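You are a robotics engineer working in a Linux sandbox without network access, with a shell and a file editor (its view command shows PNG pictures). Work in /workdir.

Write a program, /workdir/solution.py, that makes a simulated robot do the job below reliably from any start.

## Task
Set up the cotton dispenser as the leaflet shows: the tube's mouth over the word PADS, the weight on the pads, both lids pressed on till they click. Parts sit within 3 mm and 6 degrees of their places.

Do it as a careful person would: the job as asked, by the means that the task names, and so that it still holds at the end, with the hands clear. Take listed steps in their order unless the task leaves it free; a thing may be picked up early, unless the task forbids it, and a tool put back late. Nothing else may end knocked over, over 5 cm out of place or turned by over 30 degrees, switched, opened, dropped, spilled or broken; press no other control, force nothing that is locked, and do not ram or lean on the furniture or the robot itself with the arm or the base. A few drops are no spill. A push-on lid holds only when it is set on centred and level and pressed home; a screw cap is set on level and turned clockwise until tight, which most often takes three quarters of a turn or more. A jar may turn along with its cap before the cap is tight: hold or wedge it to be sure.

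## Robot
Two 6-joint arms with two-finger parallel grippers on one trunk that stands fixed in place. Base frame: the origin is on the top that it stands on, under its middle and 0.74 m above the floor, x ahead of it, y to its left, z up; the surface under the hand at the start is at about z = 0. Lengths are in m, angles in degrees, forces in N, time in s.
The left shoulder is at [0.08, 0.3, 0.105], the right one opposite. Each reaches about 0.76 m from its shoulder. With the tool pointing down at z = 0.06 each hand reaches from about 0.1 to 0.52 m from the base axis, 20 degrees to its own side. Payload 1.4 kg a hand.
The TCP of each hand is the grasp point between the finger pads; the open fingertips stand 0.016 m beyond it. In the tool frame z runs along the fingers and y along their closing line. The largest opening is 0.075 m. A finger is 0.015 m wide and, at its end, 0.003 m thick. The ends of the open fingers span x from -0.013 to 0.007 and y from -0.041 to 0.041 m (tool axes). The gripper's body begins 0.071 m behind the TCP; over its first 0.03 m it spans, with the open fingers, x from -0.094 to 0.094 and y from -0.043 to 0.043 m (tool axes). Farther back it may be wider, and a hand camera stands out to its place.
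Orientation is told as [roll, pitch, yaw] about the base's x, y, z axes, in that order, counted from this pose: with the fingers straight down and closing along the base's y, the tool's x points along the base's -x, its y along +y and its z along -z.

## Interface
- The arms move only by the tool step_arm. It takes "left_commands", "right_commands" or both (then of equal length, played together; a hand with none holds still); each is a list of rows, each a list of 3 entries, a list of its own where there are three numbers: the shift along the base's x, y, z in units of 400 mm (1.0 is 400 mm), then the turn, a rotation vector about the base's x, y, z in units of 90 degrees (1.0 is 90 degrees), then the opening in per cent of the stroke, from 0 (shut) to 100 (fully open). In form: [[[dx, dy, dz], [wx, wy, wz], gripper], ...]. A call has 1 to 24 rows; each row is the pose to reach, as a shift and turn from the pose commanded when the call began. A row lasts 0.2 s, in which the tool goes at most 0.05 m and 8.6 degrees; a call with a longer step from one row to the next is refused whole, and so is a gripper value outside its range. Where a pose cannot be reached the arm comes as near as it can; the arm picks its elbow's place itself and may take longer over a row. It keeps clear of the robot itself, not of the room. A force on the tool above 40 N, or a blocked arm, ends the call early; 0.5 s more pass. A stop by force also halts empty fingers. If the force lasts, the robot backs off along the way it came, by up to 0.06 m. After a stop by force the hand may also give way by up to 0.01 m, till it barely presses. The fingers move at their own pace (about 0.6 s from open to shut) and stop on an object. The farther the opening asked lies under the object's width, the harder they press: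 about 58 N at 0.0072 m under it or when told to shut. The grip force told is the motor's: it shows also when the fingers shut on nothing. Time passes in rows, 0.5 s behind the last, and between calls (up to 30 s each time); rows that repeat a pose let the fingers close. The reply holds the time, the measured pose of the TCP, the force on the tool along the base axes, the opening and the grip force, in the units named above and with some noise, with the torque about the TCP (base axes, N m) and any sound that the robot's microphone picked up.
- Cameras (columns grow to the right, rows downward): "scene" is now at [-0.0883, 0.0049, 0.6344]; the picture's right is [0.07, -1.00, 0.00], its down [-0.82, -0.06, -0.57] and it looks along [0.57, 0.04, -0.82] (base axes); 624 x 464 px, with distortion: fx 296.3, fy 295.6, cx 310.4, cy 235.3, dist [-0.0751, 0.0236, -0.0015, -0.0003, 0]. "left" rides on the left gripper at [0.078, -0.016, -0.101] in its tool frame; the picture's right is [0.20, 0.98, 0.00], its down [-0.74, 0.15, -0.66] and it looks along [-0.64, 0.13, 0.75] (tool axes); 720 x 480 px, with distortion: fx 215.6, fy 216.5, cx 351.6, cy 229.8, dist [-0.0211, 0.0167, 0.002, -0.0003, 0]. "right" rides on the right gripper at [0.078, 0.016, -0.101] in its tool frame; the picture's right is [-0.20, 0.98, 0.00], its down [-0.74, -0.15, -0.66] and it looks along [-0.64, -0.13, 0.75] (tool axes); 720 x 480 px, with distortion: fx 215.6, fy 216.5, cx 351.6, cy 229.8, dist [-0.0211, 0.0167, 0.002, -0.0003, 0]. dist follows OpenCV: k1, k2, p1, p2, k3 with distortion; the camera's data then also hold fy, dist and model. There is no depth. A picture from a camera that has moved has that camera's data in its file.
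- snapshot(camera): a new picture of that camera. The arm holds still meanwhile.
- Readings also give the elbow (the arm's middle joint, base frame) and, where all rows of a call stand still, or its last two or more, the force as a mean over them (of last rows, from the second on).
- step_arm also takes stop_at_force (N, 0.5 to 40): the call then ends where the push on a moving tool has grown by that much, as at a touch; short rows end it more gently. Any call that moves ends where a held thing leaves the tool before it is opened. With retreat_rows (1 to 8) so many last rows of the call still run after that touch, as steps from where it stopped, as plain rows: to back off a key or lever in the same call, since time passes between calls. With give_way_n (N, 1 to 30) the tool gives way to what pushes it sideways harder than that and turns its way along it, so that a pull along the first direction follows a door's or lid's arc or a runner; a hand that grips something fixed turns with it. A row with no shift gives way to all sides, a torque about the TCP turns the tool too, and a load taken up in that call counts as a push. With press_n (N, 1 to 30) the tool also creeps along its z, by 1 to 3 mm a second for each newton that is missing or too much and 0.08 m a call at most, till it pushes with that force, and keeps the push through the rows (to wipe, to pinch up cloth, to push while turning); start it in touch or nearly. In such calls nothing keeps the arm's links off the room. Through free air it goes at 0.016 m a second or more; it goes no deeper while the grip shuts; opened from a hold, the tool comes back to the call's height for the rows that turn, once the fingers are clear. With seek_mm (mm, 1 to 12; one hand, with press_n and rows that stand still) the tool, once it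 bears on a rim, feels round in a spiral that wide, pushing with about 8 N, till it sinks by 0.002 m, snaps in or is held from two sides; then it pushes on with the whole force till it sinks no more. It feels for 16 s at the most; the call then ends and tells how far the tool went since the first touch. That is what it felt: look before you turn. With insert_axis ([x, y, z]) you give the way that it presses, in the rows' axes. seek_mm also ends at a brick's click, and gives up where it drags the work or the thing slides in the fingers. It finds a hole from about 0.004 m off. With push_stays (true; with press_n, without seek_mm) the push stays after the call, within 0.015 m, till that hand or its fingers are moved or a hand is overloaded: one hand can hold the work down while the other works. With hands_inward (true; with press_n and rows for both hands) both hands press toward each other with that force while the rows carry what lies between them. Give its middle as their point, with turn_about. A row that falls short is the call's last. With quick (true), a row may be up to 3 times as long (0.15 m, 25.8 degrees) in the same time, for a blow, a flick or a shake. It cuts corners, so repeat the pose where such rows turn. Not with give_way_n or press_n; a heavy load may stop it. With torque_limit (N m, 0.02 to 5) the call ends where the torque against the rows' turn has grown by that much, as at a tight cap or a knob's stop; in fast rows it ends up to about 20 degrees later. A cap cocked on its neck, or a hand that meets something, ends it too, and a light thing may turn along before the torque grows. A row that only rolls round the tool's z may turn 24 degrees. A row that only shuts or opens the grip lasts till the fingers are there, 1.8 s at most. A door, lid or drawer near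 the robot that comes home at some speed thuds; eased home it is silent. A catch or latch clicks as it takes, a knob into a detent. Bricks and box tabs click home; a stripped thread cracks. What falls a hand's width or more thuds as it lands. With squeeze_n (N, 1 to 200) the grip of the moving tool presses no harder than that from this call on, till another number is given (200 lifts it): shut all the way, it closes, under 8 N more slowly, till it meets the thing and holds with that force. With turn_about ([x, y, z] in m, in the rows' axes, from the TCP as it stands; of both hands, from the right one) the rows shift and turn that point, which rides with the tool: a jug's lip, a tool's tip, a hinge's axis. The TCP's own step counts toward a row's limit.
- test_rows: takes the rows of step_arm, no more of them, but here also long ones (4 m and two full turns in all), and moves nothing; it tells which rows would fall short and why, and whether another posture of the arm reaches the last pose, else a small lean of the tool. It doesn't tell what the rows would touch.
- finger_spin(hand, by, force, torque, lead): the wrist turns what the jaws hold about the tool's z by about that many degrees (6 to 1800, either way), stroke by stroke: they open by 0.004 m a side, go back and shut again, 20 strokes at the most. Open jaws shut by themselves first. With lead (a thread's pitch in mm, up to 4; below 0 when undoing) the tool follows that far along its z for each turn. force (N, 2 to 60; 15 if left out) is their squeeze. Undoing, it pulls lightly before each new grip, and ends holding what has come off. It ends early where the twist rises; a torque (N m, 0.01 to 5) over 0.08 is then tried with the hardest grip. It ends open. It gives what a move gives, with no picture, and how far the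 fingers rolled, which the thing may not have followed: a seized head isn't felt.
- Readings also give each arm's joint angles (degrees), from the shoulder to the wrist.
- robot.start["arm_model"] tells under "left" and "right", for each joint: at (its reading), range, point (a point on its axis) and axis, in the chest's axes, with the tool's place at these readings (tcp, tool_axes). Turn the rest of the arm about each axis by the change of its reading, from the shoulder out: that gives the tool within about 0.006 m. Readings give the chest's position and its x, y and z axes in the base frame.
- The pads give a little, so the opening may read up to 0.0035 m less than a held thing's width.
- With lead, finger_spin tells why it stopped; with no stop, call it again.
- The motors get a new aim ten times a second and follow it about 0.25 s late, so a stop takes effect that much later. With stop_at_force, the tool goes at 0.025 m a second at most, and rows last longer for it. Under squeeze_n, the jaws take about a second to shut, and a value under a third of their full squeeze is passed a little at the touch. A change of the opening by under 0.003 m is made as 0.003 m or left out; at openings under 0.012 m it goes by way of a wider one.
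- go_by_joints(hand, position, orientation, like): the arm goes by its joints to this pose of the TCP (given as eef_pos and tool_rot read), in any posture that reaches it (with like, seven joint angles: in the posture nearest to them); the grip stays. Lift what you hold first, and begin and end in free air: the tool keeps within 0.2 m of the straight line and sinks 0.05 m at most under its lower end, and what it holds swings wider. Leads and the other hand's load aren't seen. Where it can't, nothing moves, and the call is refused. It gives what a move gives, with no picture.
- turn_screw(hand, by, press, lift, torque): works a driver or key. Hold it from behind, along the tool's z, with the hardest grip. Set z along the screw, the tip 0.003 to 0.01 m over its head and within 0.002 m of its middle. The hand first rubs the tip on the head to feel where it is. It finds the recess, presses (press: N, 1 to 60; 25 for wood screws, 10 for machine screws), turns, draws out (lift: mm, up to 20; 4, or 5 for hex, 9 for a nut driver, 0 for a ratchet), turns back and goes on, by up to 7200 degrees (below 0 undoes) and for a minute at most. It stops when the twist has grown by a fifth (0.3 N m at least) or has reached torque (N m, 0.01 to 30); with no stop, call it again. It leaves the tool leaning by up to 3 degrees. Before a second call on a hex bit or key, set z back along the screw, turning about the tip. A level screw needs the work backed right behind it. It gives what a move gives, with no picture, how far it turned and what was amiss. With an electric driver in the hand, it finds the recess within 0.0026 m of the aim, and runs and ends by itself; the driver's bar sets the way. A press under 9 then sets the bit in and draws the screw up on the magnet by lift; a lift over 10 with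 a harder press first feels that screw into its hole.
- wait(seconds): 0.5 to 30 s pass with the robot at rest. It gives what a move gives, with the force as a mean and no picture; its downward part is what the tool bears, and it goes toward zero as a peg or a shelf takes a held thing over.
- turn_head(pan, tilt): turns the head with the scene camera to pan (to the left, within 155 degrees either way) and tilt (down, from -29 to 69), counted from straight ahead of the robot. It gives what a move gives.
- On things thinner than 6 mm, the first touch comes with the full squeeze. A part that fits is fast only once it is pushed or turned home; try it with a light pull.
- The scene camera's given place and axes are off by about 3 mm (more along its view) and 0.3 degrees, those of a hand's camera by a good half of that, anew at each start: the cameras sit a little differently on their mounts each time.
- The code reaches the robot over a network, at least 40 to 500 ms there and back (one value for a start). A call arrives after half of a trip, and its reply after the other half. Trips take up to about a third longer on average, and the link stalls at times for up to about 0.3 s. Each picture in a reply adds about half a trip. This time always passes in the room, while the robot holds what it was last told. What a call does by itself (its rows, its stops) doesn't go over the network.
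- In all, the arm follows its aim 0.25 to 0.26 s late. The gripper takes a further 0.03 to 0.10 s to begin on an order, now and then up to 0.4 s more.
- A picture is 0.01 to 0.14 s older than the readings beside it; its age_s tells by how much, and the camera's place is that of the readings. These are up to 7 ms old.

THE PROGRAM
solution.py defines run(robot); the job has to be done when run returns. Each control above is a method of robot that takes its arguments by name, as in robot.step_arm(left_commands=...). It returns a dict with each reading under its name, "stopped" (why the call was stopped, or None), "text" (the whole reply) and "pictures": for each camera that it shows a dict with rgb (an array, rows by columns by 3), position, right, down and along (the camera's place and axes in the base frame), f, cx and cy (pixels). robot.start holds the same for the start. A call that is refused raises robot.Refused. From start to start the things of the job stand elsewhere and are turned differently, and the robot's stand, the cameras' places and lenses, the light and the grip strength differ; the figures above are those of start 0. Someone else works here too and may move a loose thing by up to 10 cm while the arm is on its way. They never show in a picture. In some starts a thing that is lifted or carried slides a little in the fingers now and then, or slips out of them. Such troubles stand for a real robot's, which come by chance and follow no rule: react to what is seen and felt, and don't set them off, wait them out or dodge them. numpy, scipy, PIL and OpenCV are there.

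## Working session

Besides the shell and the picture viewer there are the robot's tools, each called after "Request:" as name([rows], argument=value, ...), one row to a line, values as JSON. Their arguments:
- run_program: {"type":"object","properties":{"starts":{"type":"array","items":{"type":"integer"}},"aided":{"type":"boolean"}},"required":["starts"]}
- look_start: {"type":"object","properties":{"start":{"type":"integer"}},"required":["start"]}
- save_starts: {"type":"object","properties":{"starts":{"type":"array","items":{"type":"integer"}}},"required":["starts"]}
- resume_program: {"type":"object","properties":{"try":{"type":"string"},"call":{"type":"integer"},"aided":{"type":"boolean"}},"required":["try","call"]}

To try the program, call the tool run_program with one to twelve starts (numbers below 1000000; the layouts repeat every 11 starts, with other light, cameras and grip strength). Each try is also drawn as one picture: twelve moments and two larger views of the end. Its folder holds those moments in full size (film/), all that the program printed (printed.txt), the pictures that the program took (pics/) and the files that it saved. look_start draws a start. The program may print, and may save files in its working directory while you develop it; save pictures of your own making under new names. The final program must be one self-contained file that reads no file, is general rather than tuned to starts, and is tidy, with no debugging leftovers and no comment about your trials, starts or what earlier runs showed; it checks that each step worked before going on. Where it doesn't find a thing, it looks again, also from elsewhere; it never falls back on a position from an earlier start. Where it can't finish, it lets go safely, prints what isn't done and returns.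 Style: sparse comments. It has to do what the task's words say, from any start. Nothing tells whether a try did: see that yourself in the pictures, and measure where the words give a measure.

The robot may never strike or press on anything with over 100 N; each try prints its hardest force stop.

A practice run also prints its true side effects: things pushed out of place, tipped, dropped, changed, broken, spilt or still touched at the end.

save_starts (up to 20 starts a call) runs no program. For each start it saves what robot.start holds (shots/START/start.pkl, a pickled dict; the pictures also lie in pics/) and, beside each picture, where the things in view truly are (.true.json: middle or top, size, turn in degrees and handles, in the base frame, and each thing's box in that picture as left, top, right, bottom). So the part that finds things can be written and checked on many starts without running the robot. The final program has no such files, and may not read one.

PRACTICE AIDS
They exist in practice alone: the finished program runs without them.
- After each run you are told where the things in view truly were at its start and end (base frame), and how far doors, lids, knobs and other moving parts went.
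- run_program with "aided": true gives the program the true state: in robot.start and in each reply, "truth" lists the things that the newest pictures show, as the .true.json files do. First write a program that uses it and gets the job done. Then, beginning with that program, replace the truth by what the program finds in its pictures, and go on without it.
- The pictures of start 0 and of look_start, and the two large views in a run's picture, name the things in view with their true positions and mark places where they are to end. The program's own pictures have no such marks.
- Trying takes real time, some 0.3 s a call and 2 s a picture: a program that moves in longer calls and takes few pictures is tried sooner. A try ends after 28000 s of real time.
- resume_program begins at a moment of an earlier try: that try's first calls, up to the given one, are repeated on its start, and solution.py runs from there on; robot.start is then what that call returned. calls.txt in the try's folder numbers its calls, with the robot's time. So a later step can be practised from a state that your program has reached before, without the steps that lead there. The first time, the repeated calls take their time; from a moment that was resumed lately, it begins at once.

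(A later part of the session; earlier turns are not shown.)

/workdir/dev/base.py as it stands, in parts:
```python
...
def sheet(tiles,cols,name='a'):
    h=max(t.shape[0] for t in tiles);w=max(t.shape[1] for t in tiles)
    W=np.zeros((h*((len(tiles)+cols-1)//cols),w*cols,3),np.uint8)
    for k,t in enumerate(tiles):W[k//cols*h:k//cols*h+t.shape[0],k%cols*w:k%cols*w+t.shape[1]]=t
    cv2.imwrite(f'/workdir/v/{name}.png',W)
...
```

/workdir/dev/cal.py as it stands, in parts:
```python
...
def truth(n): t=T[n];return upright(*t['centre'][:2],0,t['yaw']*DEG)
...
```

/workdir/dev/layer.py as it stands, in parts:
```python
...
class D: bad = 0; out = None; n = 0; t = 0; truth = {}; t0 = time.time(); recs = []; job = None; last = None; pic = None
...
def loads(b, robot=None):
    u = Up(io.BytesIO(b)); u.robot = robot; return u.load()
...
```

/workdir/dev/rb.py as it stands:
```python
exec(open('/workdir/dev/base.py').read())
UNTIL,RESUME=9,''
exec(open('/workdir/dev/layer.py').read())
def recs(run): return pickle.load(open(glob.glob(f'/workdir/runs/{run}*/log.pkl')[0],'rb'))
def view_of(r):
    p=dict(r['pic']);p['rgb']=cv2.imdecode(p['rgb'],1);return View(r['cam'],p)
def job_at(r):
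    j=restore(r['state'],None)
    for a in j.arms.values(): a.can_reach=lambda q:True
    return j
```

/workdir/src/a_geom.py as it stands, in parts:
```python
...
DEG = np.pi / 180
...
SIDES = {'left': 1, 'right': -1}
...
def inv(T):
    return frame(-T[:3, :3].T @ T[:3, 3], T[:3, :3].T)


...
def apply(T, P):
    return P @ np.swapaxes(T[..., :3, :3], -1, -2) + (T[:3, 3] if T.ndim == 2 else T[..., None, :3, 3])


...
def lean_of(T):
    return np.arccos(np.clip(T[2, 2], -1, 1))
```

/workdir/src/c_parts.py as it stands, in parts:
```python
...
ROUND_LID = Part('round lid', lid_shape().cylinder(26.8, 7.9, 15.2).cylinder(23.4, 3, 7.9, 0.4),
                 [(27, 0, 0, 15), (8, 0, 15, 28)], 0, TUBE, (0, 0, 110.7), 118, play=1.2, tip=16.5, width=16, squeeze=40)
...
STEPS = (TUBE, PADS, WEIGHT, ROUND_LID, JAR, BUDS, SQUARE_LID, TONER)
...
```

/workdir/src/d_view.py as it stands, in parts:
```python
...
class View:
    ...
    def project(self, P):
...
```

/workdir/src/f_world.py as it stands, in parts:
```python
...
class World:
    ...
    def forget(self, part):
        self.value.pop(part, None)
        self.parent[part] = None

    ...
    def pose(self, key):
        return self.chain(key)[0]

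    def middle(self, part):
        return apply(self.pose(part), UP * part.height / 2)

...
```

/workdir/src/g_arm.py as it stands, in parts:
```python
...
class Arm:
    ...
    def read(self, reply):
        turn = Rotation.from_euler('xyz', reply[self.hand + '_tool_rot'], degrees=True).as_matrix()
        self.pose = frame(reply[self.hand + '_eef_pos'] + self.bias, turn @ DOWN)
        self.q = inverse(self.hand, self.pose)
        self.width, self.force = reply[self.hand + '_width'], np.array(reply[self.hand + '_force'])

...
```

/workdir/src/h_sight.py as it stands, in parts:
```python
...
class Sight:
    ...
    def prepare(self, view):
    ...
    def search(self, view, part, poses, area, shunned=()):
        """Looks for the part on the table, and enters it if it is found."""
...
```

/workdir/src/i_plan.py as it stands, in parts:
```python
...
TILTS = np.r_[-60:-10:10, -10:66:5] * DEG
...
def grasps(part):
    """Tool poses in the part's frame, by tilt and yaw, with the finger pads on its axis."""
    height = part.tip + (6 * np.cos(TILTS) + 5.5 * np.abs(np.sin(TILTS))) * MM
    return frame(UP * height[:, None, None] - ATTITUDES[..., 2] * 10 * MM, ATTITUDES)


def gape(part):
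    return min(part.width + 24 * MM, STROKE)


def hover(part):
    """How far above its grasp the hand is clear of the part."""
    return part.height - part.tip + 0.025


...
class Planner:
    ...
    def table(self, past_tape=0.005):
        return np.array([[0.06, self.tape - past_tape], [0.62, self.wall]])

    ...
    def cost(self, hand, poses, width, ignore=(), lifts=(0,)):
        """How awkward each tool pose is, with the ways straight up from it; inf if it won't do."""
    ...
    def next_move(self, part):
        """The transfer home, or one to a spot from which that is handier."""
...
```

```bash
cd /workdir && cat dev/base.py dev/o2.py && cat > dev/f1.py <<'E'
exec(open('/workdir/dev/rb.py').read())
import sys
D.out=sys.stdout
run,name=sys.argv[1],sys.argv[2]
part=next(p for p in STEPS if p.name.startswith(name))
R=recs(run)
for r in R:
    if r['kind']=='pic' and str(r['n']) in sys.argv[3:]:
        j=job_at(r); D.truth=loads(r['truth']); D.pic=D.n=r['n']
        v=j.sight.prepare(view_of(r))
        j.world.forget(part); j.scout.dropped[part]=np.zeros(3)
        print('---',r['n'],r['cam'],D.truth.get(part))
        ok=j.scout.search(v,part,j.planner.table(0.1))
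        if ok: print('lean',lean_of(j.world.pose(part))/DEG, j.world.middle(part)*1000)
E
time python dev/f1.py 018_start4 jar 183 193 226 259
```

```text
import pickle,sys,time,glob,json
for f in sorted(glob.glob('/workdir/src/*.py')): exec(compile(open(f).read(),f,'exec'))
np.set_printoptions(precision=2,suppress=True,linewidth=170)
TN={'dispenser block':BLOCK,'pad tube':TUBE,'cotton pad stack':PADS,'steel weight':WEIGHT,'round bamboo lid':ROUND_LID,'square bud jar':JAR,'cotton bud sheaf':BUDS,'square bamboo lid':SQUARE_LID,'toner bottle':TONER,'dispenser leaflet':LEAFLETS[0]}
def shot_truth(s):
    T={}
    for c in ('scene','left','right'):
        for t in json.load(open(f'/workdir/shots/{s}/pics/000_{c}.true.json'))['things']:
            if t['name'] in TN: T[TN[t['name']]]=upright(*t['centre'][:2],0,t['yaw']*DEG)
    return T
def sheet(tiles,cols,name='a'):
    h=max(t.shape[0] for t in tiles);w=max(t.shape[1] for t in tiles)
    W=np.zeros((h*((len(tiles)+cols-1)//cols),w*cols,3),np.uint8)
    for k,t in enumerate(tiles):W[k//cols*h:k//cols*h+t.shape[0],k%cols*w:k%cols*w+t.shape[1]]=t
    cv2.imwrite(f'/workdir/v/{name}.png',W)
def draw(v,items,s=3,crop=True,size=None,r=9):
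    im=np.clip(v.rgb[...,::-1]*110/v.level,0,255).astype(np.uint8)
    im[v.covered>0,2]=im[v.covered>0,2]//2+50
    A=np.vstack([v.project(apply(M,v.outline(sh,M,masked=False)[:,:3])) for sh,M in items]+[np.zeros((0,2))])
    if crop and len(A): lo=np.maximum(A.min(0)-12,0).astype(int);hi=np.minimum(A.max(0)+12,v.size).astype(int)
    else: lo=v.size*0;hi=v.size
    if size: s=size/(hi-lo).max()
    im=cv2.resize(im[lo[1]:hi[1],lo[0]:hi[0]],None,fx=s,fy=s,interpolation=cv2.INTER_CUBIC)
    for u in A[:len(A)*(r>0)]: cv2.circle(im,tuple(np.round(((u-lo+.5)*s-.5)*8).astype(int)),r,(0,255,255),-1,cv2.LINE_AA,3)
    return im
def scatter(x,y,bad,s=None,size=520):
    im=np.full((size,size,3),255,np.uint8);lo=np.array([x.min(),y.min()]);hi=np.array([x.max(),y.max()])
    for i in range(len(x)):
        u=(np.array([x[i],y[i]])-lo)/(hi-lo)*(size-60)+40
        cv2.circle(im,(int(u[0]),size-int(u[1])),int(3 if s is None else s[i]),(0,0,255) if bad[i] else (0,160,0),-1)
    for t in np.linspace(0,1,6):
        v=lo+(hi-lo)*t;k=int(t*(size-60)+40)
        cv2.putText(im,'%.3g'%v[0],(k-15,size-10),0,.35,0);cv2.putText(im,'%.3g'%v[1],(0,size-k),0,.35,0)
    return im
# o2.py size cols run:n:part ...  raw + overlay
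exec(open('dev/rb.py').read())
tiles=[];C={}
for a in sys.argv[3:]:
    run,n,k=a.split(':');n=int(n);run=run.replace('_','_start');R=C[run]=C.get(run) or pickle.load(open(f'runs/{run}/log.pkl','rb'))
    r=next(r for r in R if r['kind']=='pic' and r['n']==n);j=job_at(r);v=j.sight.prepare(view_of(r))
    o=[o for o in R if o['kind']=='obs' and o['n']==n and ALLP[o['part']].name.startswith(k)][0]
    for rr in (0,8):
        im=draw(v,[(ALLP[o['part']].shape,o['after'])],size=int(sys.argv[1]),r=rr)
        if r['cam']!='scene': im=im[::-1,::-1].copy()
        cv2.putText(im,a,(3,14),0,.5,(0,255,0));tiles.append(im)
sheet(tiles,int(sys.argv[2]))
--- 183 scene {'name': 'square bud jar', 'centre': [0.281, 0.117, 0.038], 'size': [0.048, 0.048, 0.088], 'yaw': -166.0, 'tilt': 69, 'foot_top_z': [0.0, 0.076], 'n': 183}
[183 0]     cands [(0.46, 261, 112), (0.45, 259, 118), (0.43, 287, 123), (0.42, 287, 120)]
[183 0]     obs scene jar True q0.35 s5 n92 d [-8.9 -1.4  6.6 -1.3 12.6 -1.2] err [ 12.4   6.7 -16.8] 5.7
[183 0]   search scene jar True 35.8s err [ 12.4   6.7 -16.8] 5.7
lean 102.36209499441323 [293.42 123.74  21.24]
--- 193 left {'name': 'square bud jar', 'centre': [0.281, 0.117, 0.038], 'size': [0.048, 0.048, 0.088], 'yaw': -166.0, 'tilt': 69, 'foot_top_z': [0.0, 0.076], 'n': 193}
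[193 0]     cands [(0.31, 332, 126), (0.31, 339, 126), (0.29, 246, 106), (0.29, 300, 125)]
[193 0]     obs left jar None q0.27 s3 n88 d [0. 0. 0. 0. 0. 0.] err [10.3  4.6 -0.4] -8.0
[193 0]     obs left jar True q0.28 s2 n96 d [-2.4 -3.8 -2.4  4.1 -2.2 -1.7] err [13.9  1.2 -4.3] -12.5
[193 0]   search left jar True 49.3s err [13.9  1.2 -4.3] -12.5
lean 72.60294865130273 [294.91 118.17  33.73]
--- 226 left {'name': 'square bud jar', 'centre': [0.281, 0.117, 0.038], 'size': [0.048, 0.048, 0.088], 'yaw': -166.0, 'tilt': 69, 'foot_top_z': [0.0, 0.076], 'n': 226}
[226 0]     cands [(0.3, 332, 126), (0.29, 304, 126), (0.27, 339, 123), (0.26, 245, 106)]
[226 0]     obs left jar True q0.30 s2 n96 d [ 6.6 -5.2 -1.4  4.2 -2.6 -2. ] err [15.9  0.5 -3.7] -12.8
[226 0]   search left jar True 48.9s err [15.9  0.5 -3.7] -12.8
lean 72.9923699749917 [296.89 117.5   34.29]
--- 259 left {'name': 'square bud jar', 'centre': [0.281, 0.117, 0.038], 'size': [0.048, 0.048, 0.088], 'yaw': -166.0, 'tilt': 69, 'foot_top_z': [0.0, 0.076], 'n': 259}
[259 0]     cands [(0.33, 343, 125), (0.28, 247, 105), (0.27, 343, 122), (0.26, 251, 104)]
[259 0]     obs left jar True q0.30 s1 n97 d [-5.  -1.4  1.4  4.5 -3.2 -0.3] err [15.4  1.7 -1.6] -11.3
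[259 0]   search left jar True 53.0s err [15.4  1.7 -1.6] -11.3
lean 73.72592209206913 [296.43 118.67  36.36]
real	3m7.603s
user	3m7.774s
sys	0m0.311s
```

```bash
cd /workdir && cat > dev/f2.py <<'E'
exec(open('/workdir/dev/rb.py').read())
R=recs('018_start4');tiles=[]
for r in R:
    if r['kind']=='pic' and r['n'] in (183,193):
        j=job_at(r); v=j.sight.prepare(view_of(r))
        cam=j.world.pose(v.name)
        c=v.project(apply(inv(cam),np.array([0.281,0.117,0.038])))
        h=45 if v.name=='scene' else 75
        im=np.clip(v.rgb[...,::-1]*110/v.level,0,255).astype(np.uint8)
        c=c.astype(int)
        tiles.append(cv2.resize(im[max(c[1]-h,0):c[1]+h,c[0]-h:c[0]+h],(600,600),interpolation=cv2.INTER_CUBIC))
sheet(tiles,2)
E
python dev/f2.py
```

```text
(no output)
```

View /workdir/v/a.png

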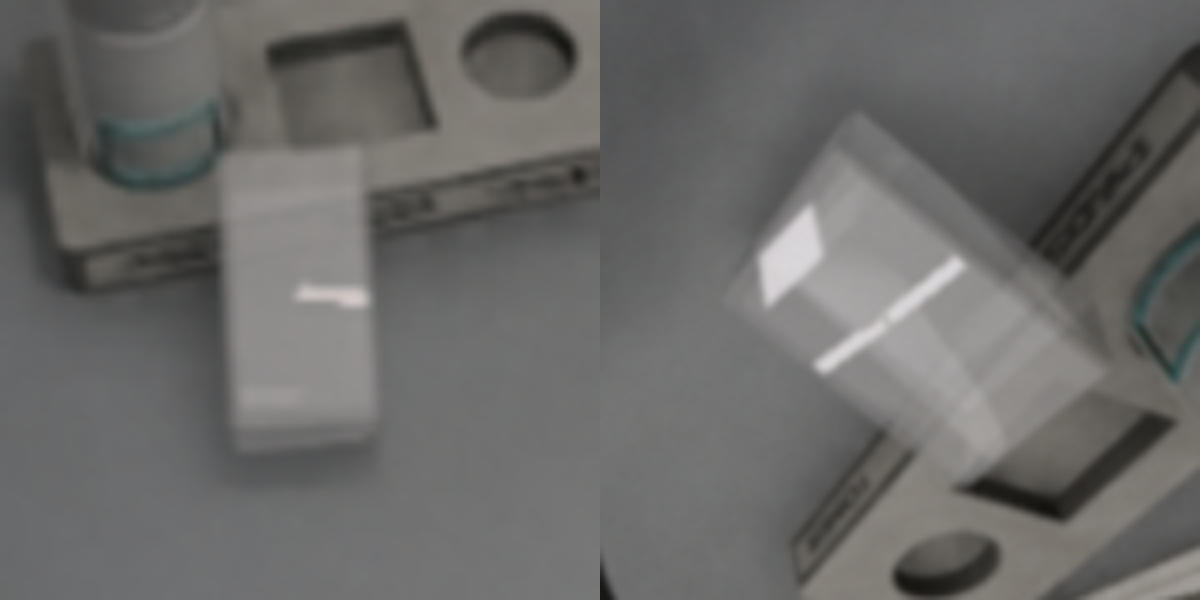

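Request:
run_program(starts=[20,21,22], aided=true)

```text
start 20: the program ran to its end; ended at 828 s after 467 calls; force stops 0; side effects: none; picture: runs/020_start20/film.png
truly, at the start (base frame, m): dispenser block middle [0.39, 0.106, 0.014], turned -81.0 degrees; pad tube middle [0.458, 0.313, 0.059], turned -52.0 degrees; cotton pad stack middle [0.269, 0.415, 0.033], turned -114.0 degrees; steel weight middle [0.206, 0.197, 0.012], turned -128.0 degrees; square bud jar middle [0.424, -0.131, 0.044], turned -115.0 degrees; cotton bud sheaf middle [0.198, -0.226, 0.037], turned -75.0 degrees; toner bottle middle [0.448, -0.254, 0.053], turned -84.0 degrees; round bamboo lid middle [0.162, 0.31, 0.014], turned -76.0 degrees; square bamboo lid middle [0.255, -0.121, 0.014], turned -101.0 degrees; wipe drawer middle [0.445, -0.372, 0.015], turned -89.0 degrees; wipe drawer middle [0.29, -0.37, 0.015], turned -92.0 degrees; wipe drawer middle [0.285, -0.46, 0.015], turned -88.0 degrees; green unit frame middle [0.388, -0.555, 0.059], turned -90.0 degrees; dispenser leaflet middle [0.594, 0.025, 0.133], turned -88.0 degrees; drawer unit leaflet middle [0.599, -0.645, 0.133], turned -90.0 degrees
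truly, at the end (base frame, m): dispenser block middle [0.39, 0.106, 0.014], turned -81.0 degrees; pad tube middle [0.381, 0.166, 0.073], turned -82.0 degrees; cotton pad stack middle [0.38, 0.165, 0.065], turned 141.0 degrees; steel weight middle [0.382, 0.165, 0.109], turned -134.0 degrees; square bud jar middle [0.424, -0.131, 0.044], turned -115.0 degrees; cotton bud sheaf middle [0.198, -0.226, 0.037], turned -75.0 degrees; toner bottle middle [0.448, -0.254, 0.053], turned -84.0 degrees; round bamboo lid middle [0.132, 0.379, 0.014], turned -79.0 degrees; square bamboo lid middle [0.255, -0.121, 0.014], turned -101.0 degrees
Setback: the round lid is not where it was.
Setback: the round lid is nowhere to be seen.
Setback: the round lid is nowhere to be seen.
Setback: the round lid is nowhere to be seen.
Setback: the round lid is nowhere to be seen.
Setback: the round lid is nowhere to be seen.
Setback: the round lid is nowhere to be seen.
Setback: the round lid is nowhere to be seen.

start 21: the program ran to its end; ended at 652 s after 385 calls; force stops 0; side effects: none; picture: runs/020_start21/film.png
truly, at the start (base frame, m): dispenser block middle [0.282, 0.125, 0.014], turned -93.0 degrees; pad tube middle [0.407, 0.309, 0.059], turned -85.0 degrees; cotton pad stack middle [0.415, 0.411, 0.033], turned -81.0 degrees; steel weight middle [0.205, 0.303, 0.012], turned -117.0 degrees; square bud jar middle [0.344, -0.14, 0.044], turned -95.0 degrees; cotton bud sheaf middle [0.145, -0.234, 0.037], turned -104.0 degrees; toner bottle middle [0.359, -0.217, 0.053], turned -65.0 degrees; round bamboo lid middle [0.217, 0.417, 0.014], turned -52.0 degrees; square bamboo lid middle [0.199, -0.135, 0.014], turned -54.0 degrees; wipe drawer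 middle [0.395, -0.322, 0.015], turned -89.0 degrees; wipe drawer middle [0.24, -0.32, 0.015], turned -92.0 degrees; wipe drawer middle [0.235, -0.41, 0.015], turned -88.0 degrees; green unit frame middle [0.338, -0.505, 0.059], turned -90.0 degrees; dispenser leaflet middle [0.525, 0.03, 0.133], turned -97.0 degrees; drawer unit leaflet middle [0.549, -0.595, 0.133], turned -90.0 degrees
truly, at the end (base frame, m): dispenser block middle [0.282, 0.125, 0.014], turned -93.0 degrees; pad tube middle [0.286, 0.187, 0.073], turned -94.0 degrees; cotton pad stack middle [0.287, 0.187, 0.065], turned -131.0 degrees; steel weight middle [0.287, 0.186, 0.109], turned 172.0 degrees; square bud jar middle [0.281, 0.119, 0.058], turned -3.0 degrees; cotton bud sheaf middle [0.281, 0.119, 0.056], turned -69.0 degrees; toner bottle middle [0.279, 0.059, 0.067], turned -94.0 degrees; round bamboo lid middle [0.286, 0.187, 0.139], turned -137.0 degrees; square bamboo lid middle [0.281, 0.119, 0.109], turned -3.0 degrees
Setback: the bud sheaf does not show between the fingers.

start 22: the program ran to its end; ended at 691 s after 346 calls; force stops 0; side effects: none; picture: runs/020_start22/film.png
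truly, at the start (base frame, m): dispenser block middle [0.355, 0.114, 0.014], turned -121.0 degrees; pad tube middle [0.324, 0.285, 0.059], turned -24.0 degrees; cotton pad stack middle [0.234, 0.347, 0.033], turned -112.0 degrees; steel weight middle [0.168, 0.183, 0.012], turned -74.0 degrees; square bud jar middle [0.499, -0.148, 0.044], turned -88.0 degrees; cotton bud sheaf middle [0.426, -0.297, 0.037], turned -82.0 degrees; toner bottle middle [0.511, -0.257, 0.053], turned -64.0 degrees; round bamboo lid middle [0.158, 0.347, 0.014], turned -84.0 degrees; square bamboo lid middle [0.207, -0.197, 0.014], turned -89.0 degrees; wipe drawer middle [0.445, -0.372, 0.015], turned -89.0 degrees; wipe drawer middle [0.29, -0.37, 0.015], turned -92.0 degrees; wipe drawer middle [0.285, -0.46, 0.015], turned -88.0 degrees; dispenser leaflet middle [0.595, 0.116, 0.133], turned -93.0 degrees; green unit frame middle [0.388, -0.555, 0.059], turned -90.0 degrees; drawer unit leaflet middle [0.599, -0.645, 0.133], turned -90.0 degrees
truly, at the end (base frame, m): dispenser block middle [0.355, 0.114, 0.014], turned -121.0 degrees; pad tube middle [0.386, 0.167, 0.073], turned -121.0 degrees; cotton pad stack middle [0.388, 0.166, 0.065], turned -165.0 degrees; steel weight middle [0.386, 0.167, 0.109], turned -75.0 degrees; square bud jar middle [0.351, 0.108, 0.058], turned -31.0 degrees; cotton bud sheaf middle [0.351, 0.108, 0.056], turned -26.0 degrees; toner bottle middle [0.321, 0.057, 0.067], turned -122.0 degrees; round bamboo lid middle [0.386, 0.167, 0.139], turned -167.0 degrees; square bamboo lid middle [0.351, 0.108, 0.11], turned -31.0 degrees
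```

```bash
cd /workdir && cat dev/l.sh; for s in 20 21 22; do echo "## $s"; grep "TROUBLE step\|!!\|true in block\|END" runs/020_start$s/out.txt | cut -c1-170; done; grep -n "round lid" runs/020_start20/out.txt | cut -c1-170 | sed -n 1,60p
```

```text
#!/bin/bash
# l.sh run from to [exclude regex] [width]
awk -v a=$2 -v b=$3 '{n=substr($1,2)+0} n>=a && n<=b' /workdir/runs/$1/out.txt | grep -v "stroke\|obs scene\|cands${4:+\\|$4}" | sed 's/  */ /g; s/\[ /[/g; s/ \]/]/g; s/^\[\([0-9]*\) [0-9]*\]/\1/; s/-0\. /0 /g; s/ 0\. / 0 /g' | cut -c1-${5:-125}
## 20
[49 115] !! width 0.053 0.0524 27.2
[81 166] == true in block [-60.7   0.5  59. ] yaw -1.0 est in home [-61.48  -0.48  14.86   0.24   0.39  -0.3 ]
[109 215] == true in block [-59.8  -0.6  51. ] yaw -0.0 est in home [  0.87  -1.12  18.37   0.06  -0.16 -22.76]
[140 264] == true in block [-59.5   1.3  95. ] yaw 0.0 est in home [ 0.36  0.38 85.04  0.21  0.05 75.05]
[144 286] !! moved round lid [0.162, 0.31, 0.014] [0.132, 0.379, 0.014] tilt 0 yaw -76.0 -79.0
[145 286] TROUBLE step the round lid is not where it was
[203 385] TROUBLE step the round lid is nowhere to be seen
[247 459] TROUBLE step the round lid is nowhere to be seen
[291 534] TROUBLE step the round lid is nowhere to be seen
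[335 608] TROUBLE step the round lid is nowhere to be seen
[379 682] TROUBLE step the round lid is nowhere to be seen
[423 756] TROUBLE step the round lid is nowhere to be seen
[467 828] TROUBLE step the round lid is nowhere to be seen
[467 828] END real 1004s
## 21
[60 121] == true in block [-62.1   0.7  59. ] yaw -1.0 est in home [-61.54  -0.5   15.04   0.15   0.41   0.4 ]
[90 167] == true in block [-61.2   1.8  51. ] yaw 0.0 est in home [ 0.58  1.69 17.06  0.    0.05 44.95]
[138 244] == true in block [-61.2   1.8  95. ] yaw -0.0 est in home [ 0.    0.   84.    0.    0.   22.49]
[180 308] == true in block [-62.1   0.7 126. ] yaw 0.0 est in home [  0.07   0.17 111.35   0.09  -0.12   7.89]
[190 324] !! step_arm ['heard: snap']
[191 326] == true in block [-62.1   0.7 125. ] yaw 0.0 est in home [  0.06   0.25 111.42   0.09  -0.11   7.89]
[221 375] == true in block [ 6.   0.3 44. ] yaw 0.0 est in home [  6.35  -0.68  13.75   0.35   0.03 -89.39]
[228 388] TROUBLE step the bud sheaf does not show between the fingers
[287 488] == true in block [ 6.  -0.7 42. ] yaw 0.0 est in home [   0.     0.     6.    -0.    -0.  -142.2]
[332 559] == true in block [ 6.  -0.7 96. ] yaw 0.0 est in home [  0.08  -0.29  82.29  -0.15   0.09 -90.18]
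[342 580] !! step_arm ['heard: snap']
[343 582] == true in block [ 6.  -0.7 95. ] yaw 0.0 est in home [  0.12   0.15  82.37  -0.19   0.19 -90.25]
[380 642] == true in block [66.1  0.5 53. ] yaw -1.0 est in home [66.46 -0.69 15.17 -0.29  0.04 -0.14]
[385 652] END real 870s
## 22
[62 145] == true in block [-61.4  -0.7  59. ] yaw 0.0 est in home [-61.59  -0.56  15.07   0.29   0.29   0.13]
[92 202] == true in block [-61.6   1.5  51. ] yaw 0.0 est in home [ 0.    0.   18.    0.    0.   67.51]
[117 247] == true in block [-61.4  -0.7  95. ] yaw 0.0 est in home [ -0.11   0.    83.55  -0.15  -0.1  120.22]
[169 352] == true in block [-61.4  -0.7 126. ] yaw -0.0 est in home [  0.05   0.21 111.93  -0.03   0.07  37.04]
[177 367] !! step_arm ['heard: snap']
[178 369] == true in block [-61.4  -0.7 125. ] yaw -0.0 est in home [  0.22   0.18 112.04  -0.08   0.11  37.04]
[212 433] == true in block [ 6.3 -0.9 44. ] yaw 1.0 est in home [  6.44  -0.3   13.9    0.1   -0.16 -89.43]
[230 469] !! width 0.0344 0.0341 17.2
[252 509] == true in block [ 6.9 -1.7 42. ] yaw -0.0 est in home [  0.    0.    6.   -0.   -0.  -96.9]
[271 549] !! width 0.0164 0.0161 38.7
[297 594] == true in block [ 7.2 -0.3 96. ] yaw 0.0 est in home [ -0.61   0.5   82.23  -0.12   0.42 -90.63]
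[305 609] !! step_arm ['heard: snap']
[306 611] == true in block [ 7.2 -0.3 96. ] yaw 0.0 est in home [ -0.94   0.22  82.26  -0.15   0.31 -90.58]
[341 679] == true in block [66.4  0.2 53. ] yaw -1.0 est in home [66.71 -0.02 13.9   0.17  0.1  -0.44]
[346 691] END real 868s
26:[3 9]     obs scene round lid True q0.53 s1 n94 d [-2.9  0.7 -1.9 -0.2 -0.   0. ] err [ 0.8 -4.9 -0. ] -0.0
27:[3 9]   search scene round lid True 1.0s err [ 0.8 -4.9 -0. ] -0.0
48:[6 39]     obs left round lid None  d [0. 0. 0. 0. 0. 0.] err [ 0.5 -4.5 -0. ] -0.0
59:[9 42]     obs left round lid None  d [0. 0. 0. 0. 0. 0.] err [ 0.1 -4.6 -0. ] -0.0
71:[14 52]     obs right round lid True q0.75 s2 n113 q0.75 s1 n113 d [-0.3 -0.9  0.7  0.3  0.   0.2] err [ 1.  -4.6 -0. ] 0.0
82:[17 56]     obs right round lid None  d [0. 0. 0. 0. 0. 0.] err [ 1.1 -3.6 -0.1] 0.0
93:[20 60]     obs right round lid True q0.67 s1 n109 q0.66 s0 n109 d [-0.6 -0.2  0.9  0.1  0.1  0.1] err [ 0.8 -3.4 -0. ] 0.0
105:[25 72]     obs left round lid None  d [0. 0. 0. 0. 0. 0.] err [ 0.8 -3.8 -0. ] -0.0
117:[31 84]     obs right round lid True q0.77 s0 n106 q0.76 s0 n106 d [ 0.1  0.2  0.3  0.1  0.  -0. ] err [ 0.4 -4.2 -0. ] -0.0
129:[36 95]     obs left round lid None  d [0. 0. 0. 0. 0. 0.] err [ 0.1 -4.5 -0. ] -0.0
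139:[37 95]     obs scene round lid True q0.51 s0 n94 q0.51 s0 n94 d [ 0.2  0.2 -0.3 -0.   0.  -0. ] err [ 0.3 -4.5 -0.1] 0.0
213:[82 166]     obs scene round lid True q0.62 s0 n69 q0.62 s0 n69 d [ 0.   0.1 -0.  -0.   0.  -0. ] err [ 0.4 -4.7 -0.1] 0.0
265:[110 215]     obs scene round lid True q0.59 s1 n94 q0.60 s0 n94 d [ 0.2  0.1 -0.3 -0.  -0.  -0. ] err [ 0.5 -4.8 -0.1] -0.0
319:[140 264] == step round lid real 433s
323:[141 264]     obs scene round lid True q0.66 s0 n65 q0.67 s0 n65 d [ 0.   0.1 -0.1 -0.   0.  -0. ] err [ 0.4 -4.8 -0.1] 0.0
326:[141 264] == pick round lid real 450s
328:[144 286] !! moved round lid [0.162, 0.31, 0.014] [0.132, 0.379, 0.014] tilt 0 yaw -76.0 -79.0
331:[145 286]     obs left round lid False q0.01 s0 n88 q0.04 s1 n89 d [0. 0. 0. 0. 0. 0.] err [ 30.4 -73.8  -0.1] -0.0
333:[145 286]     obs left round lid True q0.70 s1 n79 d [-0.1 -1.1  0.9  0.1  0.1 -0. ] err [-1.1 -5.3  0. ] 0.0
334:[145 286]   search left round lid True 0.8s err [-1.1 -5.3  0. ] 0.0
335:[145 286] TROUBLE pick the round lid is not where it was
336:[145 286] TROUBLE step the round lid is not where it was
340:[150 298] == step round lid real 481s
344:[151 298]     obs scene round lid None  d [0. 0. 0. 0. 0. 0.] err [-1.1 -5.3  0. ] 0.0
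352:[155 305]     obs right round lid True q0.73 s1 n105 q0.73 s1 n105 d [ 0.7  2.1  1.2  0.3 -0.  -0. ] err [-0.9 -4.9  0. ] -0.0
360:[158 308]     obs right round lid True q0.71 s1 n106 q0.71 s1 n106 d [ 0.5  1.4  1.2  0.3 -0.  -0. ] err [-0.9 -4.9  0. ] -0.0
370:[162 314]   search scene round lid False 0.6s 
379:[166 322]   search left round lid False 1.0s 
388:[169 326]   search left round lid False 0.9s 
397:[172 331]   search left round lid False 0.7s 
406:[175 336]   search left round lid False 1.0s 
416:[181 349]     obs right round lid True q0.72 s0 n106 d [ 0.1  0.5  0.1  0.1 -0.  -0. ] err [ 0.4 -6.2 -0. ] -0.0
417:[181 349]   search right round lid True 1.0s err [ 0.4 -6.2 -0. ] -0.0
423:[184 352]     obs right round lid True q0.70 s0 n105 q0.70 s0 n105 d [-0.3  0.7  0.2  0.1  0.1  0. ] err [ 0.3 -6.  -0. ] 0.0
431:[187 355]     obs right round lid True q0.72 s2 n105 q0.72 s0 n105 d [-0.5  0.5 -0.   0.1  0.1  0. ] err [ 0.2 -5.9 -0. ] -0.0
442:[190 360]   search right round lid False 0.8s 
452:[195 371]   search left round lid False 0.9s 
455:[199 379]   search scene round lid False 0.7s 
457:[201 382]   search scene round lid False 0.7s 
459:[203 385]   search scene round lid False 0.7s 
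460:[203 385] TROUBLE step the round lid is nowhere to be seen
462:[205 388] == step round lid real 597s
474:[207 388]   search scene round lid False 0.8s 
483:[210 394]   search left round lid False 1.2s 
492:[213 399]   search left round lid False 1.2s 
501:[216 404]   search left round lid False 0.8s 
510:[219 409]   search left round lid False 1.2s 
520:[225 423]     obs right round lid True q0.70 s0 n106 d [-1.4 -1.  -0.   0.  -0.   0. ] err [ 1.3 -4.6 -0. ] -0.0
521:[225 423]   search right round lid True 1.1s err [ 1.3 -4.6 -0. ] -0.0
527:[228 426]     obs right round lid True q0.73 s1 n105 q0.74 s0 n105 d [-0.5 -0.7 -0.   0.1  0.1  0. ] err [ 1.1 -5.1 -0. ] 0.0
535:[231 429]     obs right round lid True q0.71 s3 n105 q0.71 s0 n105 d [-0.7  0.   0.2  0.1  0.1  0. ] err [ 0.9 -5.3 -0. ] -0.0
546:[234 434]   search right round lid False 0.9s 
556:[239 446]   search left round lid False 1.0s 
559:[243 454]   search scene round lid False 0.8s 
561:[245 457]   search scene round lid False 0.7s 
563:[247 459]   search scene round lid False 0.7s 
564:[247 459] TROUBLE step the round lid is nowhere to be seen
566:[249 463] == step round lid real 669s
578:[251 463]   search scene round lid False 0.8s 
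587:[254 469]   search left round lid False 1.4s 
```

```bash
cd /workdir && ls runs/020_start20/ && cat > dev/f3.py <<'E'
exec(open('/workdir/dev/rb.py').read())
R=recs('020_start20')
r=next(r for r in R if r['kind']=='pic' and r['n']==151)
j=job_at(r);v=j.sight.prepare(view_of(r))
r2=next(r for r in R if r['kind']=='pic' and r['n']==155)
sheet([cv2.imdecode(x['pic']['rgb'],1)[...,::-1] for x in (r,r2)],2)
part=ROUND_LID;start=j.world.pose(part);G=grasps(part);cl=hover(part)
for h in SIDES:
    take=j.planner.cost(h,start@G,gape(part),[part],(0,cl/2,cl))
    print(h,[(int(round(t/DEG)),round(float(c),1)) for t,c in zip(TILTS,take.min(1))])
try:
    o=j.planner.next_move(part);print(o.cost,o.arm.hand,o.spot)
except Trouble as t: print(t)
E
python dev/f3.py
```

```text
calls.txt
ck_109.pkl
ck_140.pkl
ck_145.pkl
ck_150.pkl
ck_203.pkl
ck_205.pkl
ck_247.pkl
ck_249.pkl
ck_291.pkl
ck_293.pkl
ck_335.pkl
ck_337.pkl
ck_36.pkl
ck_379.pkl
ck_381.pkl
ck_423.pkl
ck_425.pkl
ck_467.pkl
ck_81.pkl
film
film.png
log.pkl
out.txt
pics
printed.txt
solution.py
left [(-60, inf), (-50, 21.3), (-40, 5.9), (-30, 3.8), (-20, 2.8), (-10, 5.5), (-5, 6.7), (0, inf), (5, inf), (10, inf), (15, inf), (20, inf), (25, inf), (30, inf), (35, inf), (40, inf), (45, inf), (50, inf), (55, inf), (60, inf), (65, inf)]
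right [(-60, inf), (-50, inf), (-40, inf), (-30, inf), (-20, inf), (-10, inf), (-5, inf), (0, inf), (5, inf), (10, inf), (15, inf), (20, inf), (25, inf), (30, inf), (35, inf), (40, inf), (45, inf), (50, inf), (55, inf), (60, inf), (65, inf)]
8.71801207717532 left None
```

View /workdir/v/a.png

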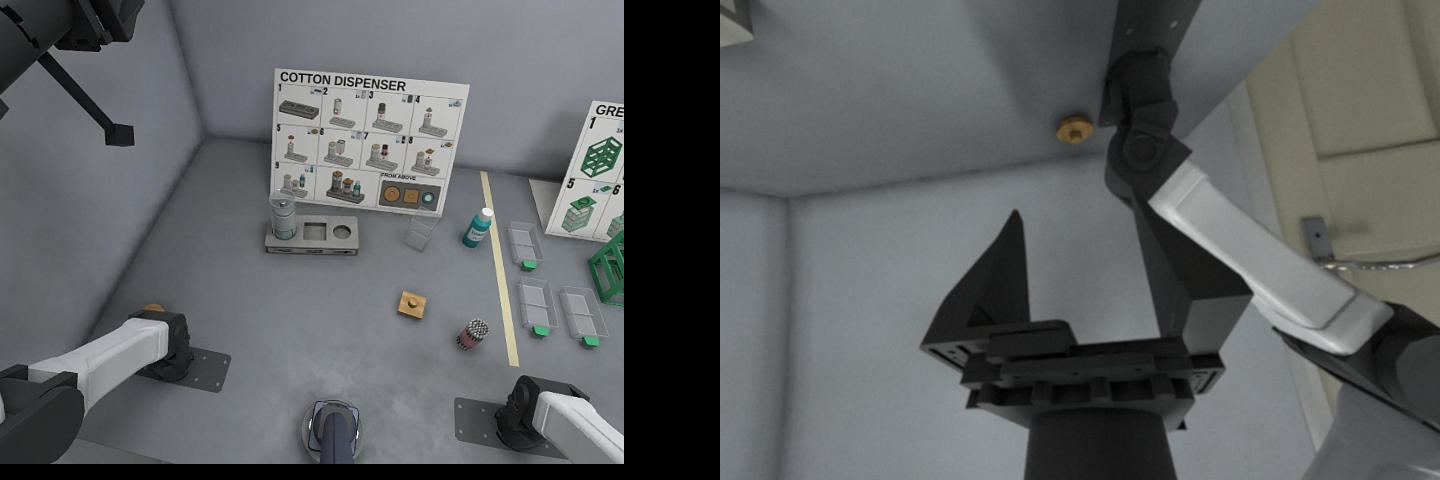

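```bash
cd /workdir && for r in 016_start3 017_start3 018_start4; do echo "## $r"; grep "!!\|TROUBLE step\|== pick" runs/$r/out.txt | cut -c1-220 | tail -14; done
```

```text
## 016_start3
[286 524] == pick toner real 683s
[320 585] TROUBLE step the toner does not show in the fingers
[332 608] == pick toner real 771s
[346 633] !! step_arm stopped in row 8 (left hand): the held thing left the tool; the commanded pose is now the measured one ['stopped in row 8 (left hand): the held thing left the tool; the commanded pose is now the mea
[346 633] TROUBLE step the left arm was stopped (stopped in row 8 (left hand): the held thing left the tool; the commanded pose is now the measured one)
[351 640] == pick toner real 805s
[355 649] TROUBLE step the toner is not where it was
[359 658] == pick toner real 818s
[370 678] !! step_arm stopped in row 7 (left hand): the held thing left the tool; the commanded pose is now the measured one ['stopped in row 7 (left hand): the held thing left the tool; the commanded pose is now the mea
[370 678] TROUBLE step the left arm was stopped (stopped in row 7 (left hand): the held thing left the tool; the commanded pose is now the measured one)
[375 686] == pick toner real 841s
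[379 695] TROUBLE step the toner faces another way
[383 703] == pick toner real 852s
[386 708] TROUBLE step the toner faces another way
## 017_start3
## 018_start4
[138 272] !! moved jar [0.392, -0.145, 0.044] [0.32, -0.088, 0.044] tilt 0 yaw -131.0 -129.0
[139 272] TROUBLE step the jar is not where it was
[143 281] == pick jar real 479s
[157 322] TROUBLE step the jar does not show in the fingers
[169 345] == pick jar real 532s
[180 365] !! step_arm ['heard: thud', 'stopped in row 7 (left hand): the held thing left the tool; the commanded pose is now the measured one']
[180 365] !! width 0.0476 0.0133 0.1
[180 365] TROUBLE step the left arm was stopped (stopped in row 7 (left hand): the held thing left the tool; the commanded pose is now the measured one)
[215 444] TROUBLE step the jar is nowhere to be seen
[248 524] TROUBLE step the jar is nowhere to be seen
[281 608] TROUBLE step the jar is nowhere to be seen
[310 680] == pick jar real 945s
[313 706] TROUBLE step the jar is not where it was
[349 792] TROUBLE step the jar is nowhere to be seengrep: runs/017_start3/out.txt: No such file or directory
```

```bash
cd /workdir && dev/l.sh 016_start3 286 372 "obs\|fingers" 170 | head -70; cat > dev/f4.py <<'E'
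exec(open('/workdir/dev/rb.py').read())
for run,a,b in (('016_start3',296,372),('018_start4',150,181)):
  print(run)
  for r in recs(run):
    if r['kind']=='step_arm' and a<=r['n']<=b and 'left_commands' in r['kw']:
        p=r['rep']
        if r['kw']['left_commands'][-1][2]==0: print(r['n'],p['time_s'],len(r['kw']['left_commands']),p['left_eef_pos'],p['left_width'],p['left_grip_force'],p['stopped'] and 'STOP')
E
python dev/f4.py
```

```text
286 == pick toner real 683s
287 grip (0.048,) width 47.5 0.0
289 follow left to [0 -40. 14. -59. 1. -0.] miss [-0.3 0.03 -0.54 0.5 0.51 -0.22] mm [-1.3 0.2 1.9] F [1. 0.2 0.]
291 follow right to [9. 23. -18. -27. 24. 53.] miss [0.07 -0.08 0.1 -0.22 0.17 -0.32] mm [0 1.2 0.4] F [-1.9 -0.2 -1.6]
293 follow right to [8. 25. -11. -32. 27. 61.] miss [-0.21 0.28 0.12 0.03 0.33 -0.02] mm [-0.4 -0.7 -2.5] F [-2. 0.3 -2.7]
294 trim [-0.3 0.68 -2.81 -0.02 -1. -0.13] -> [-0.3 0.68 -2.81 -0.02 -1. -0.13]
295 bow 0.50 push 0 moved [-0.13 0.44 0.32 -0.31 0.15 -0.04] F [-0.8 0.1 -2.4]
295 lower rest [0.42 -1.23 -1.59 0.17 1.08 -0.]
297 grip (0, 40) width 22.8 39.1
298 follow right to [8. 26. -22. -21. 27. 61.] miss [0.02 0.12 -0.23 0.41 -0.1 -0.04] mm [-0.8 -0.2 -0.1] F [0.8 -0.3 -1.5]
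298 == insert toner real 703s
301 follow right to [57. 45. -52. -26. 4. 8.] miss [-0.07 0.36 0.11 -0.98 -0.03 -0.03] mm [2.7 2.9 -2.3] F [2.5 4. 0.]
303 follow right to [57. 43. -47. -29. 4. 8.] miss [-0.06 0.19 0.56 0.12 -0.06 -0.01] mm [-0.3 -1.9 -5.2] F [-0.6 1. -0.2]
309 trim [1.08 3.32 -0.38 0.75 -0.48 0.22] -> [-0.22 0.06 -1.81 0.14 -0.52 0.36]
311 follow right to [57. 46. -55. -24. 5. 9.] miss [-0.1 0.47 -1.26 0.83 0.03 -0.13] mm [0.6 -0.4 1.6] F [1.9 2.1 0.4]
319 trim [-0.21 0.96 -7.2 0.62 -0.49 0.21] -> [0.39 1.25 -9.82 0.6 -0.74 0.02]
320 == recover None real 749s
321 follow right to [57. 46. -60. -21. 5. 9.] miss [0.03 -0.13 -0.15 0.06 -0.02 -0.04] mm [-0.3 0 1.9] F [-1.7 -3.5 -2.8]
321 == set_down toner real 752s
323 follow right to [50. 21. -13. -41. -3. -5.] miss [-0.03 -0.26 0.03 0.33 0.49 0.78] mm [-1.5 -0.9 1.2] F [-1.2 -2.2 -1.8]
325 follow right to [50. 22. -11. -43. -3. -6.] miss [-0.14 0.23 -0.7 0.58 0.16 0.07] mm [0.8 -0.1 1.5] F [0.7 2.1 0.6]
326 bow 0.82 push 0 moved [-0.1 0.55 0.02 0.02 0.17 0.13] F [-0.4 0 -2.]
327 bow 0.50 push 0 moved [0.1 0.02 0.02 -0.02 -0.15 -0.08] F [-1.6 -1.2 -2.]
327 lower rest [-0.12 -1.2 0.97 -0.53 0.51 0.12]
328 grip (0.048,) width 48.2 0.1
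329 follow right to [50. 24. -23. -33. -3. -6.] miss [-0.04 -0.23 -0.52 -0.16 0.08 0.18] mm [1.4 1.3 5.1] F [-0.6 0.2 0.3]
331 follow right to [0. -40. 15. -60. 0 0.] miss [0.1 -0.06 -0.19 -0.15 -0.3 0.09] mm [-0.5 -0.5 2.3] F [2. -0.3 3.5]
331 == step toner real 769s
332 == pick toner real 771s
333 grip (0.048,) width 47.9 0.0
336 follow left to [-39. 28. -26. -11. -9. -35.] miss [-0.11 0.37 -0.39 0.33 -0.32 -0.23] mm [-0.7 -1.4 -0.7] F [0.2 -0.4 -0.6]
338 follow left to [-39. 25. -15. -21. -9. -37.] miss [-0.13 -0.07 0.01 -0.38 -0.01 0.18] mm [0.5 -1.8 0.4] F [-0.5 -0.7 -1.]
342 trim [-0.24 2.01 -6.66 -0.13 -0.4 0.24] -> [-0.77 0.25 -6.24 -0.92 -0.06 0.1]
343 bow 1.03 push 0 moved [0.05 1.07 -0.06 0.06 -0.08 -0.09] F [1. -0.4 -1.]
343 lower rest [1. -0.05 -0.71 0.96 0.19 -0.14]
345 grip (0, 40) width 22.8 39.3
346 !! step_arm stopped in row 8 (left hand): the held thing left the tool; the commanded pose is now the measured one ['stopped in row 8 (left hand): the held thing left
346 TROUBLE pick the left arm was stopped (stopped in row 8 (left hand): the held thing left the tool; the commanded pose is now the measured one)
346 TROUBLE step the left arm was stopped (stopped in row 8 (left hand): the held thing left the tool; the commanded pose is now the measured one)
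346 == recover None real 793s
347 follow left to [-39. 25. -34. -7. -8. -37.] miss [0.19 -0.08 0.06 -0.31 -0.15 -0.07] mm [1.4 0 0.4] F [-0.2 0.4 -0.8]
349 follow left to [0. -40. 15. -60. 0 -0.] miss [0.22 -0.1 0.24 0.27 -0.02 -0.04] mm [-0.5 1.1 -2.4] F [0.4 0.8 1.3]
349 == step toner real 799s
351 search scene toner True 2.8s err [-2.9 6.2 -0.] 51.8
351 == pick toner real 805s
352 grip (0.048,) width 47.9 0.0
354 follow left to [-40. 26. -22. -16. 0 1.] miss [-0.01 -0.31 0.8 -0.34 -0.2 0.09] mm [-1.6 0.4 -1.5] F [-0.7 0.2 -1.]
355 search left toner True 1.5s err [-3.2 6.4 -0.] 11.0
355 TROUBLE pick the toner is not where it was
355 TROUBLE step the toner is not where it was
355 == recover None real 812s
356 follow left to [-40. 24. -33. -9. 0 1.] miss [0.03 -0.16 -0.27 -0.01 -0.1 0.04] mm [0.3 -0.4 2.3] F [-0.4 0.2 -1.]
358 follow left to [0. -40. 15. -60. 1. -0.] miss [0.09 -0.07 -0.04 0.19 1.03 -0.42] mm [-0.7 3.7 -0.1] F [0.7 -0.5 1.3]
358 == step toner real 817s
359 == pick toner real 818s
359 grip (0.048,) width 47.9 0.0
362 follow left to [-39. 27. -24. -13. -8. -32.] miss [-0.02 0.07 0.48 -0.34 -0.04 -0.31] mm [0 0 -2.5] F [-1.7 1.3 -1.5]
364 follow left to [-40. 26. -15. -20. -10. -45.] miss [-0.12 0.03 0.37 -0.56 0.07 -0.16] mm [0.4 -1. -1.8] F [-1.3 0.5 -0.9]
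365 trim [-0.22 1. -4.53 -0.2 -0.22 0.9] -> [-0.22 1. -4.53 -0.2 -0.22 0.9]
366 bow 0.78 push 0 moved [-0.05 0.63 -0.45 0.38 0.07 -0.03] F [-1.2 0.3 -0.8]
367 bow 0.70 push 0 moved [-0.11 0.54 0.06 -0.05 0.01 0.02] F [-0.7 -1. -1.]
367 lower rest [-0.15 -1.74 -1.59 0.53 0.51 -1.04]
369 grip (0, 40) width 22.8 38.1
370 !! step_arm stopped in row 7 (left hand): the held thing left the tool; the commanded pose is now the measured one ['stopped in row 7 (left hand): the held thing left
370 TROUBLE pick the left arm was stopped (stopped in row 7 (left hand): the held thing left the tool; the commanded pose is now the measured one)
370 TROUBLE step the left arm was stopped (stopped in row 7 (left hand): the held thing left the tool; the commanded pose is now the measured one)
370 == recover None real 832s
371 follow left to [-40. 23. -30. -9. -10. -45.] miss [0.14 -0.06 -0.38 0.39 -0.19 -0.01] mm [-0.3 0.8 1.9] F [3.8 -2.4 2.4]
016_start3
344 629.1 2 [0.3659, 0.0534, 0.1037] 0.0228 39.0 None
345 630.1 2 [0.366, 0.0534, 0.1038] 0.0228 39.3 None
346 632.9 10 [0.3675, 0.0521, 0.1463] 0.0 24.4 STOP
347 635.5 10 [0.3689, 0.0521, 0.1967] 0.0 25.4 None
349 640.5 21 [0.3422, 0.3025, 0.3976] 0.0 25.2 None
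368 674.5 2 [0.3642, 0.0505, 0.1027] 0.0228 38.8 None
369 675.6 2 [0.3642, 0.0505, 0.1027] 0.0228 38.1 None
370 678.2 10 [0.3653, 0.05, 0.1452] 0.0 44.5 STOP
371 681.0 11 [0.365, 0.0508, 0.1971] 0.0 44.7 None
018_start4
152 314.4 2 [0.3136, -0.0991, 0.0837] 0.0476 28.4 None
153 315.4 2 [0.3136, -0.0991, 0.0839] 0.0476 27.3 None
154 318.4 12 [0.3127, -0.0967, 0.1249] 0.0476 27.8 None
156 322.4 16 [0.3753, 0.1149, 0.1216] 0.0476 27.5 None
158 324.7 7 [0.3748, 0.1149, 0.1425] 0.0476 27.8 None
160 330.4 24 [0.2298, 0.0891, 0.1171] 0.0476 28.0 None
161 331.8 4 [0.231, 0.0892, 0.111] 0.0476 27.8 None
163 334.4 8 [0.2347, 0.0932, 0.0878] 0.0476 28.0 None
164 336.2 6 [0.2344, 0.094, 0.0817] 0.0476 27.5 None
176 358.2 2 [0.2343, 0.0946, 0.0826] 0.0476 28.8 None
177 359.2 2 [0.2343, 0.0946, 0.0827] 0.0476 28.9 None
178 361.8 10 [0.2351, 0.0937, 0.1309] 0.0476 28.3 None
180 364.7 21 [0.2549, 0.0932, 0.2466] 0.0133 0.1 STOP
```

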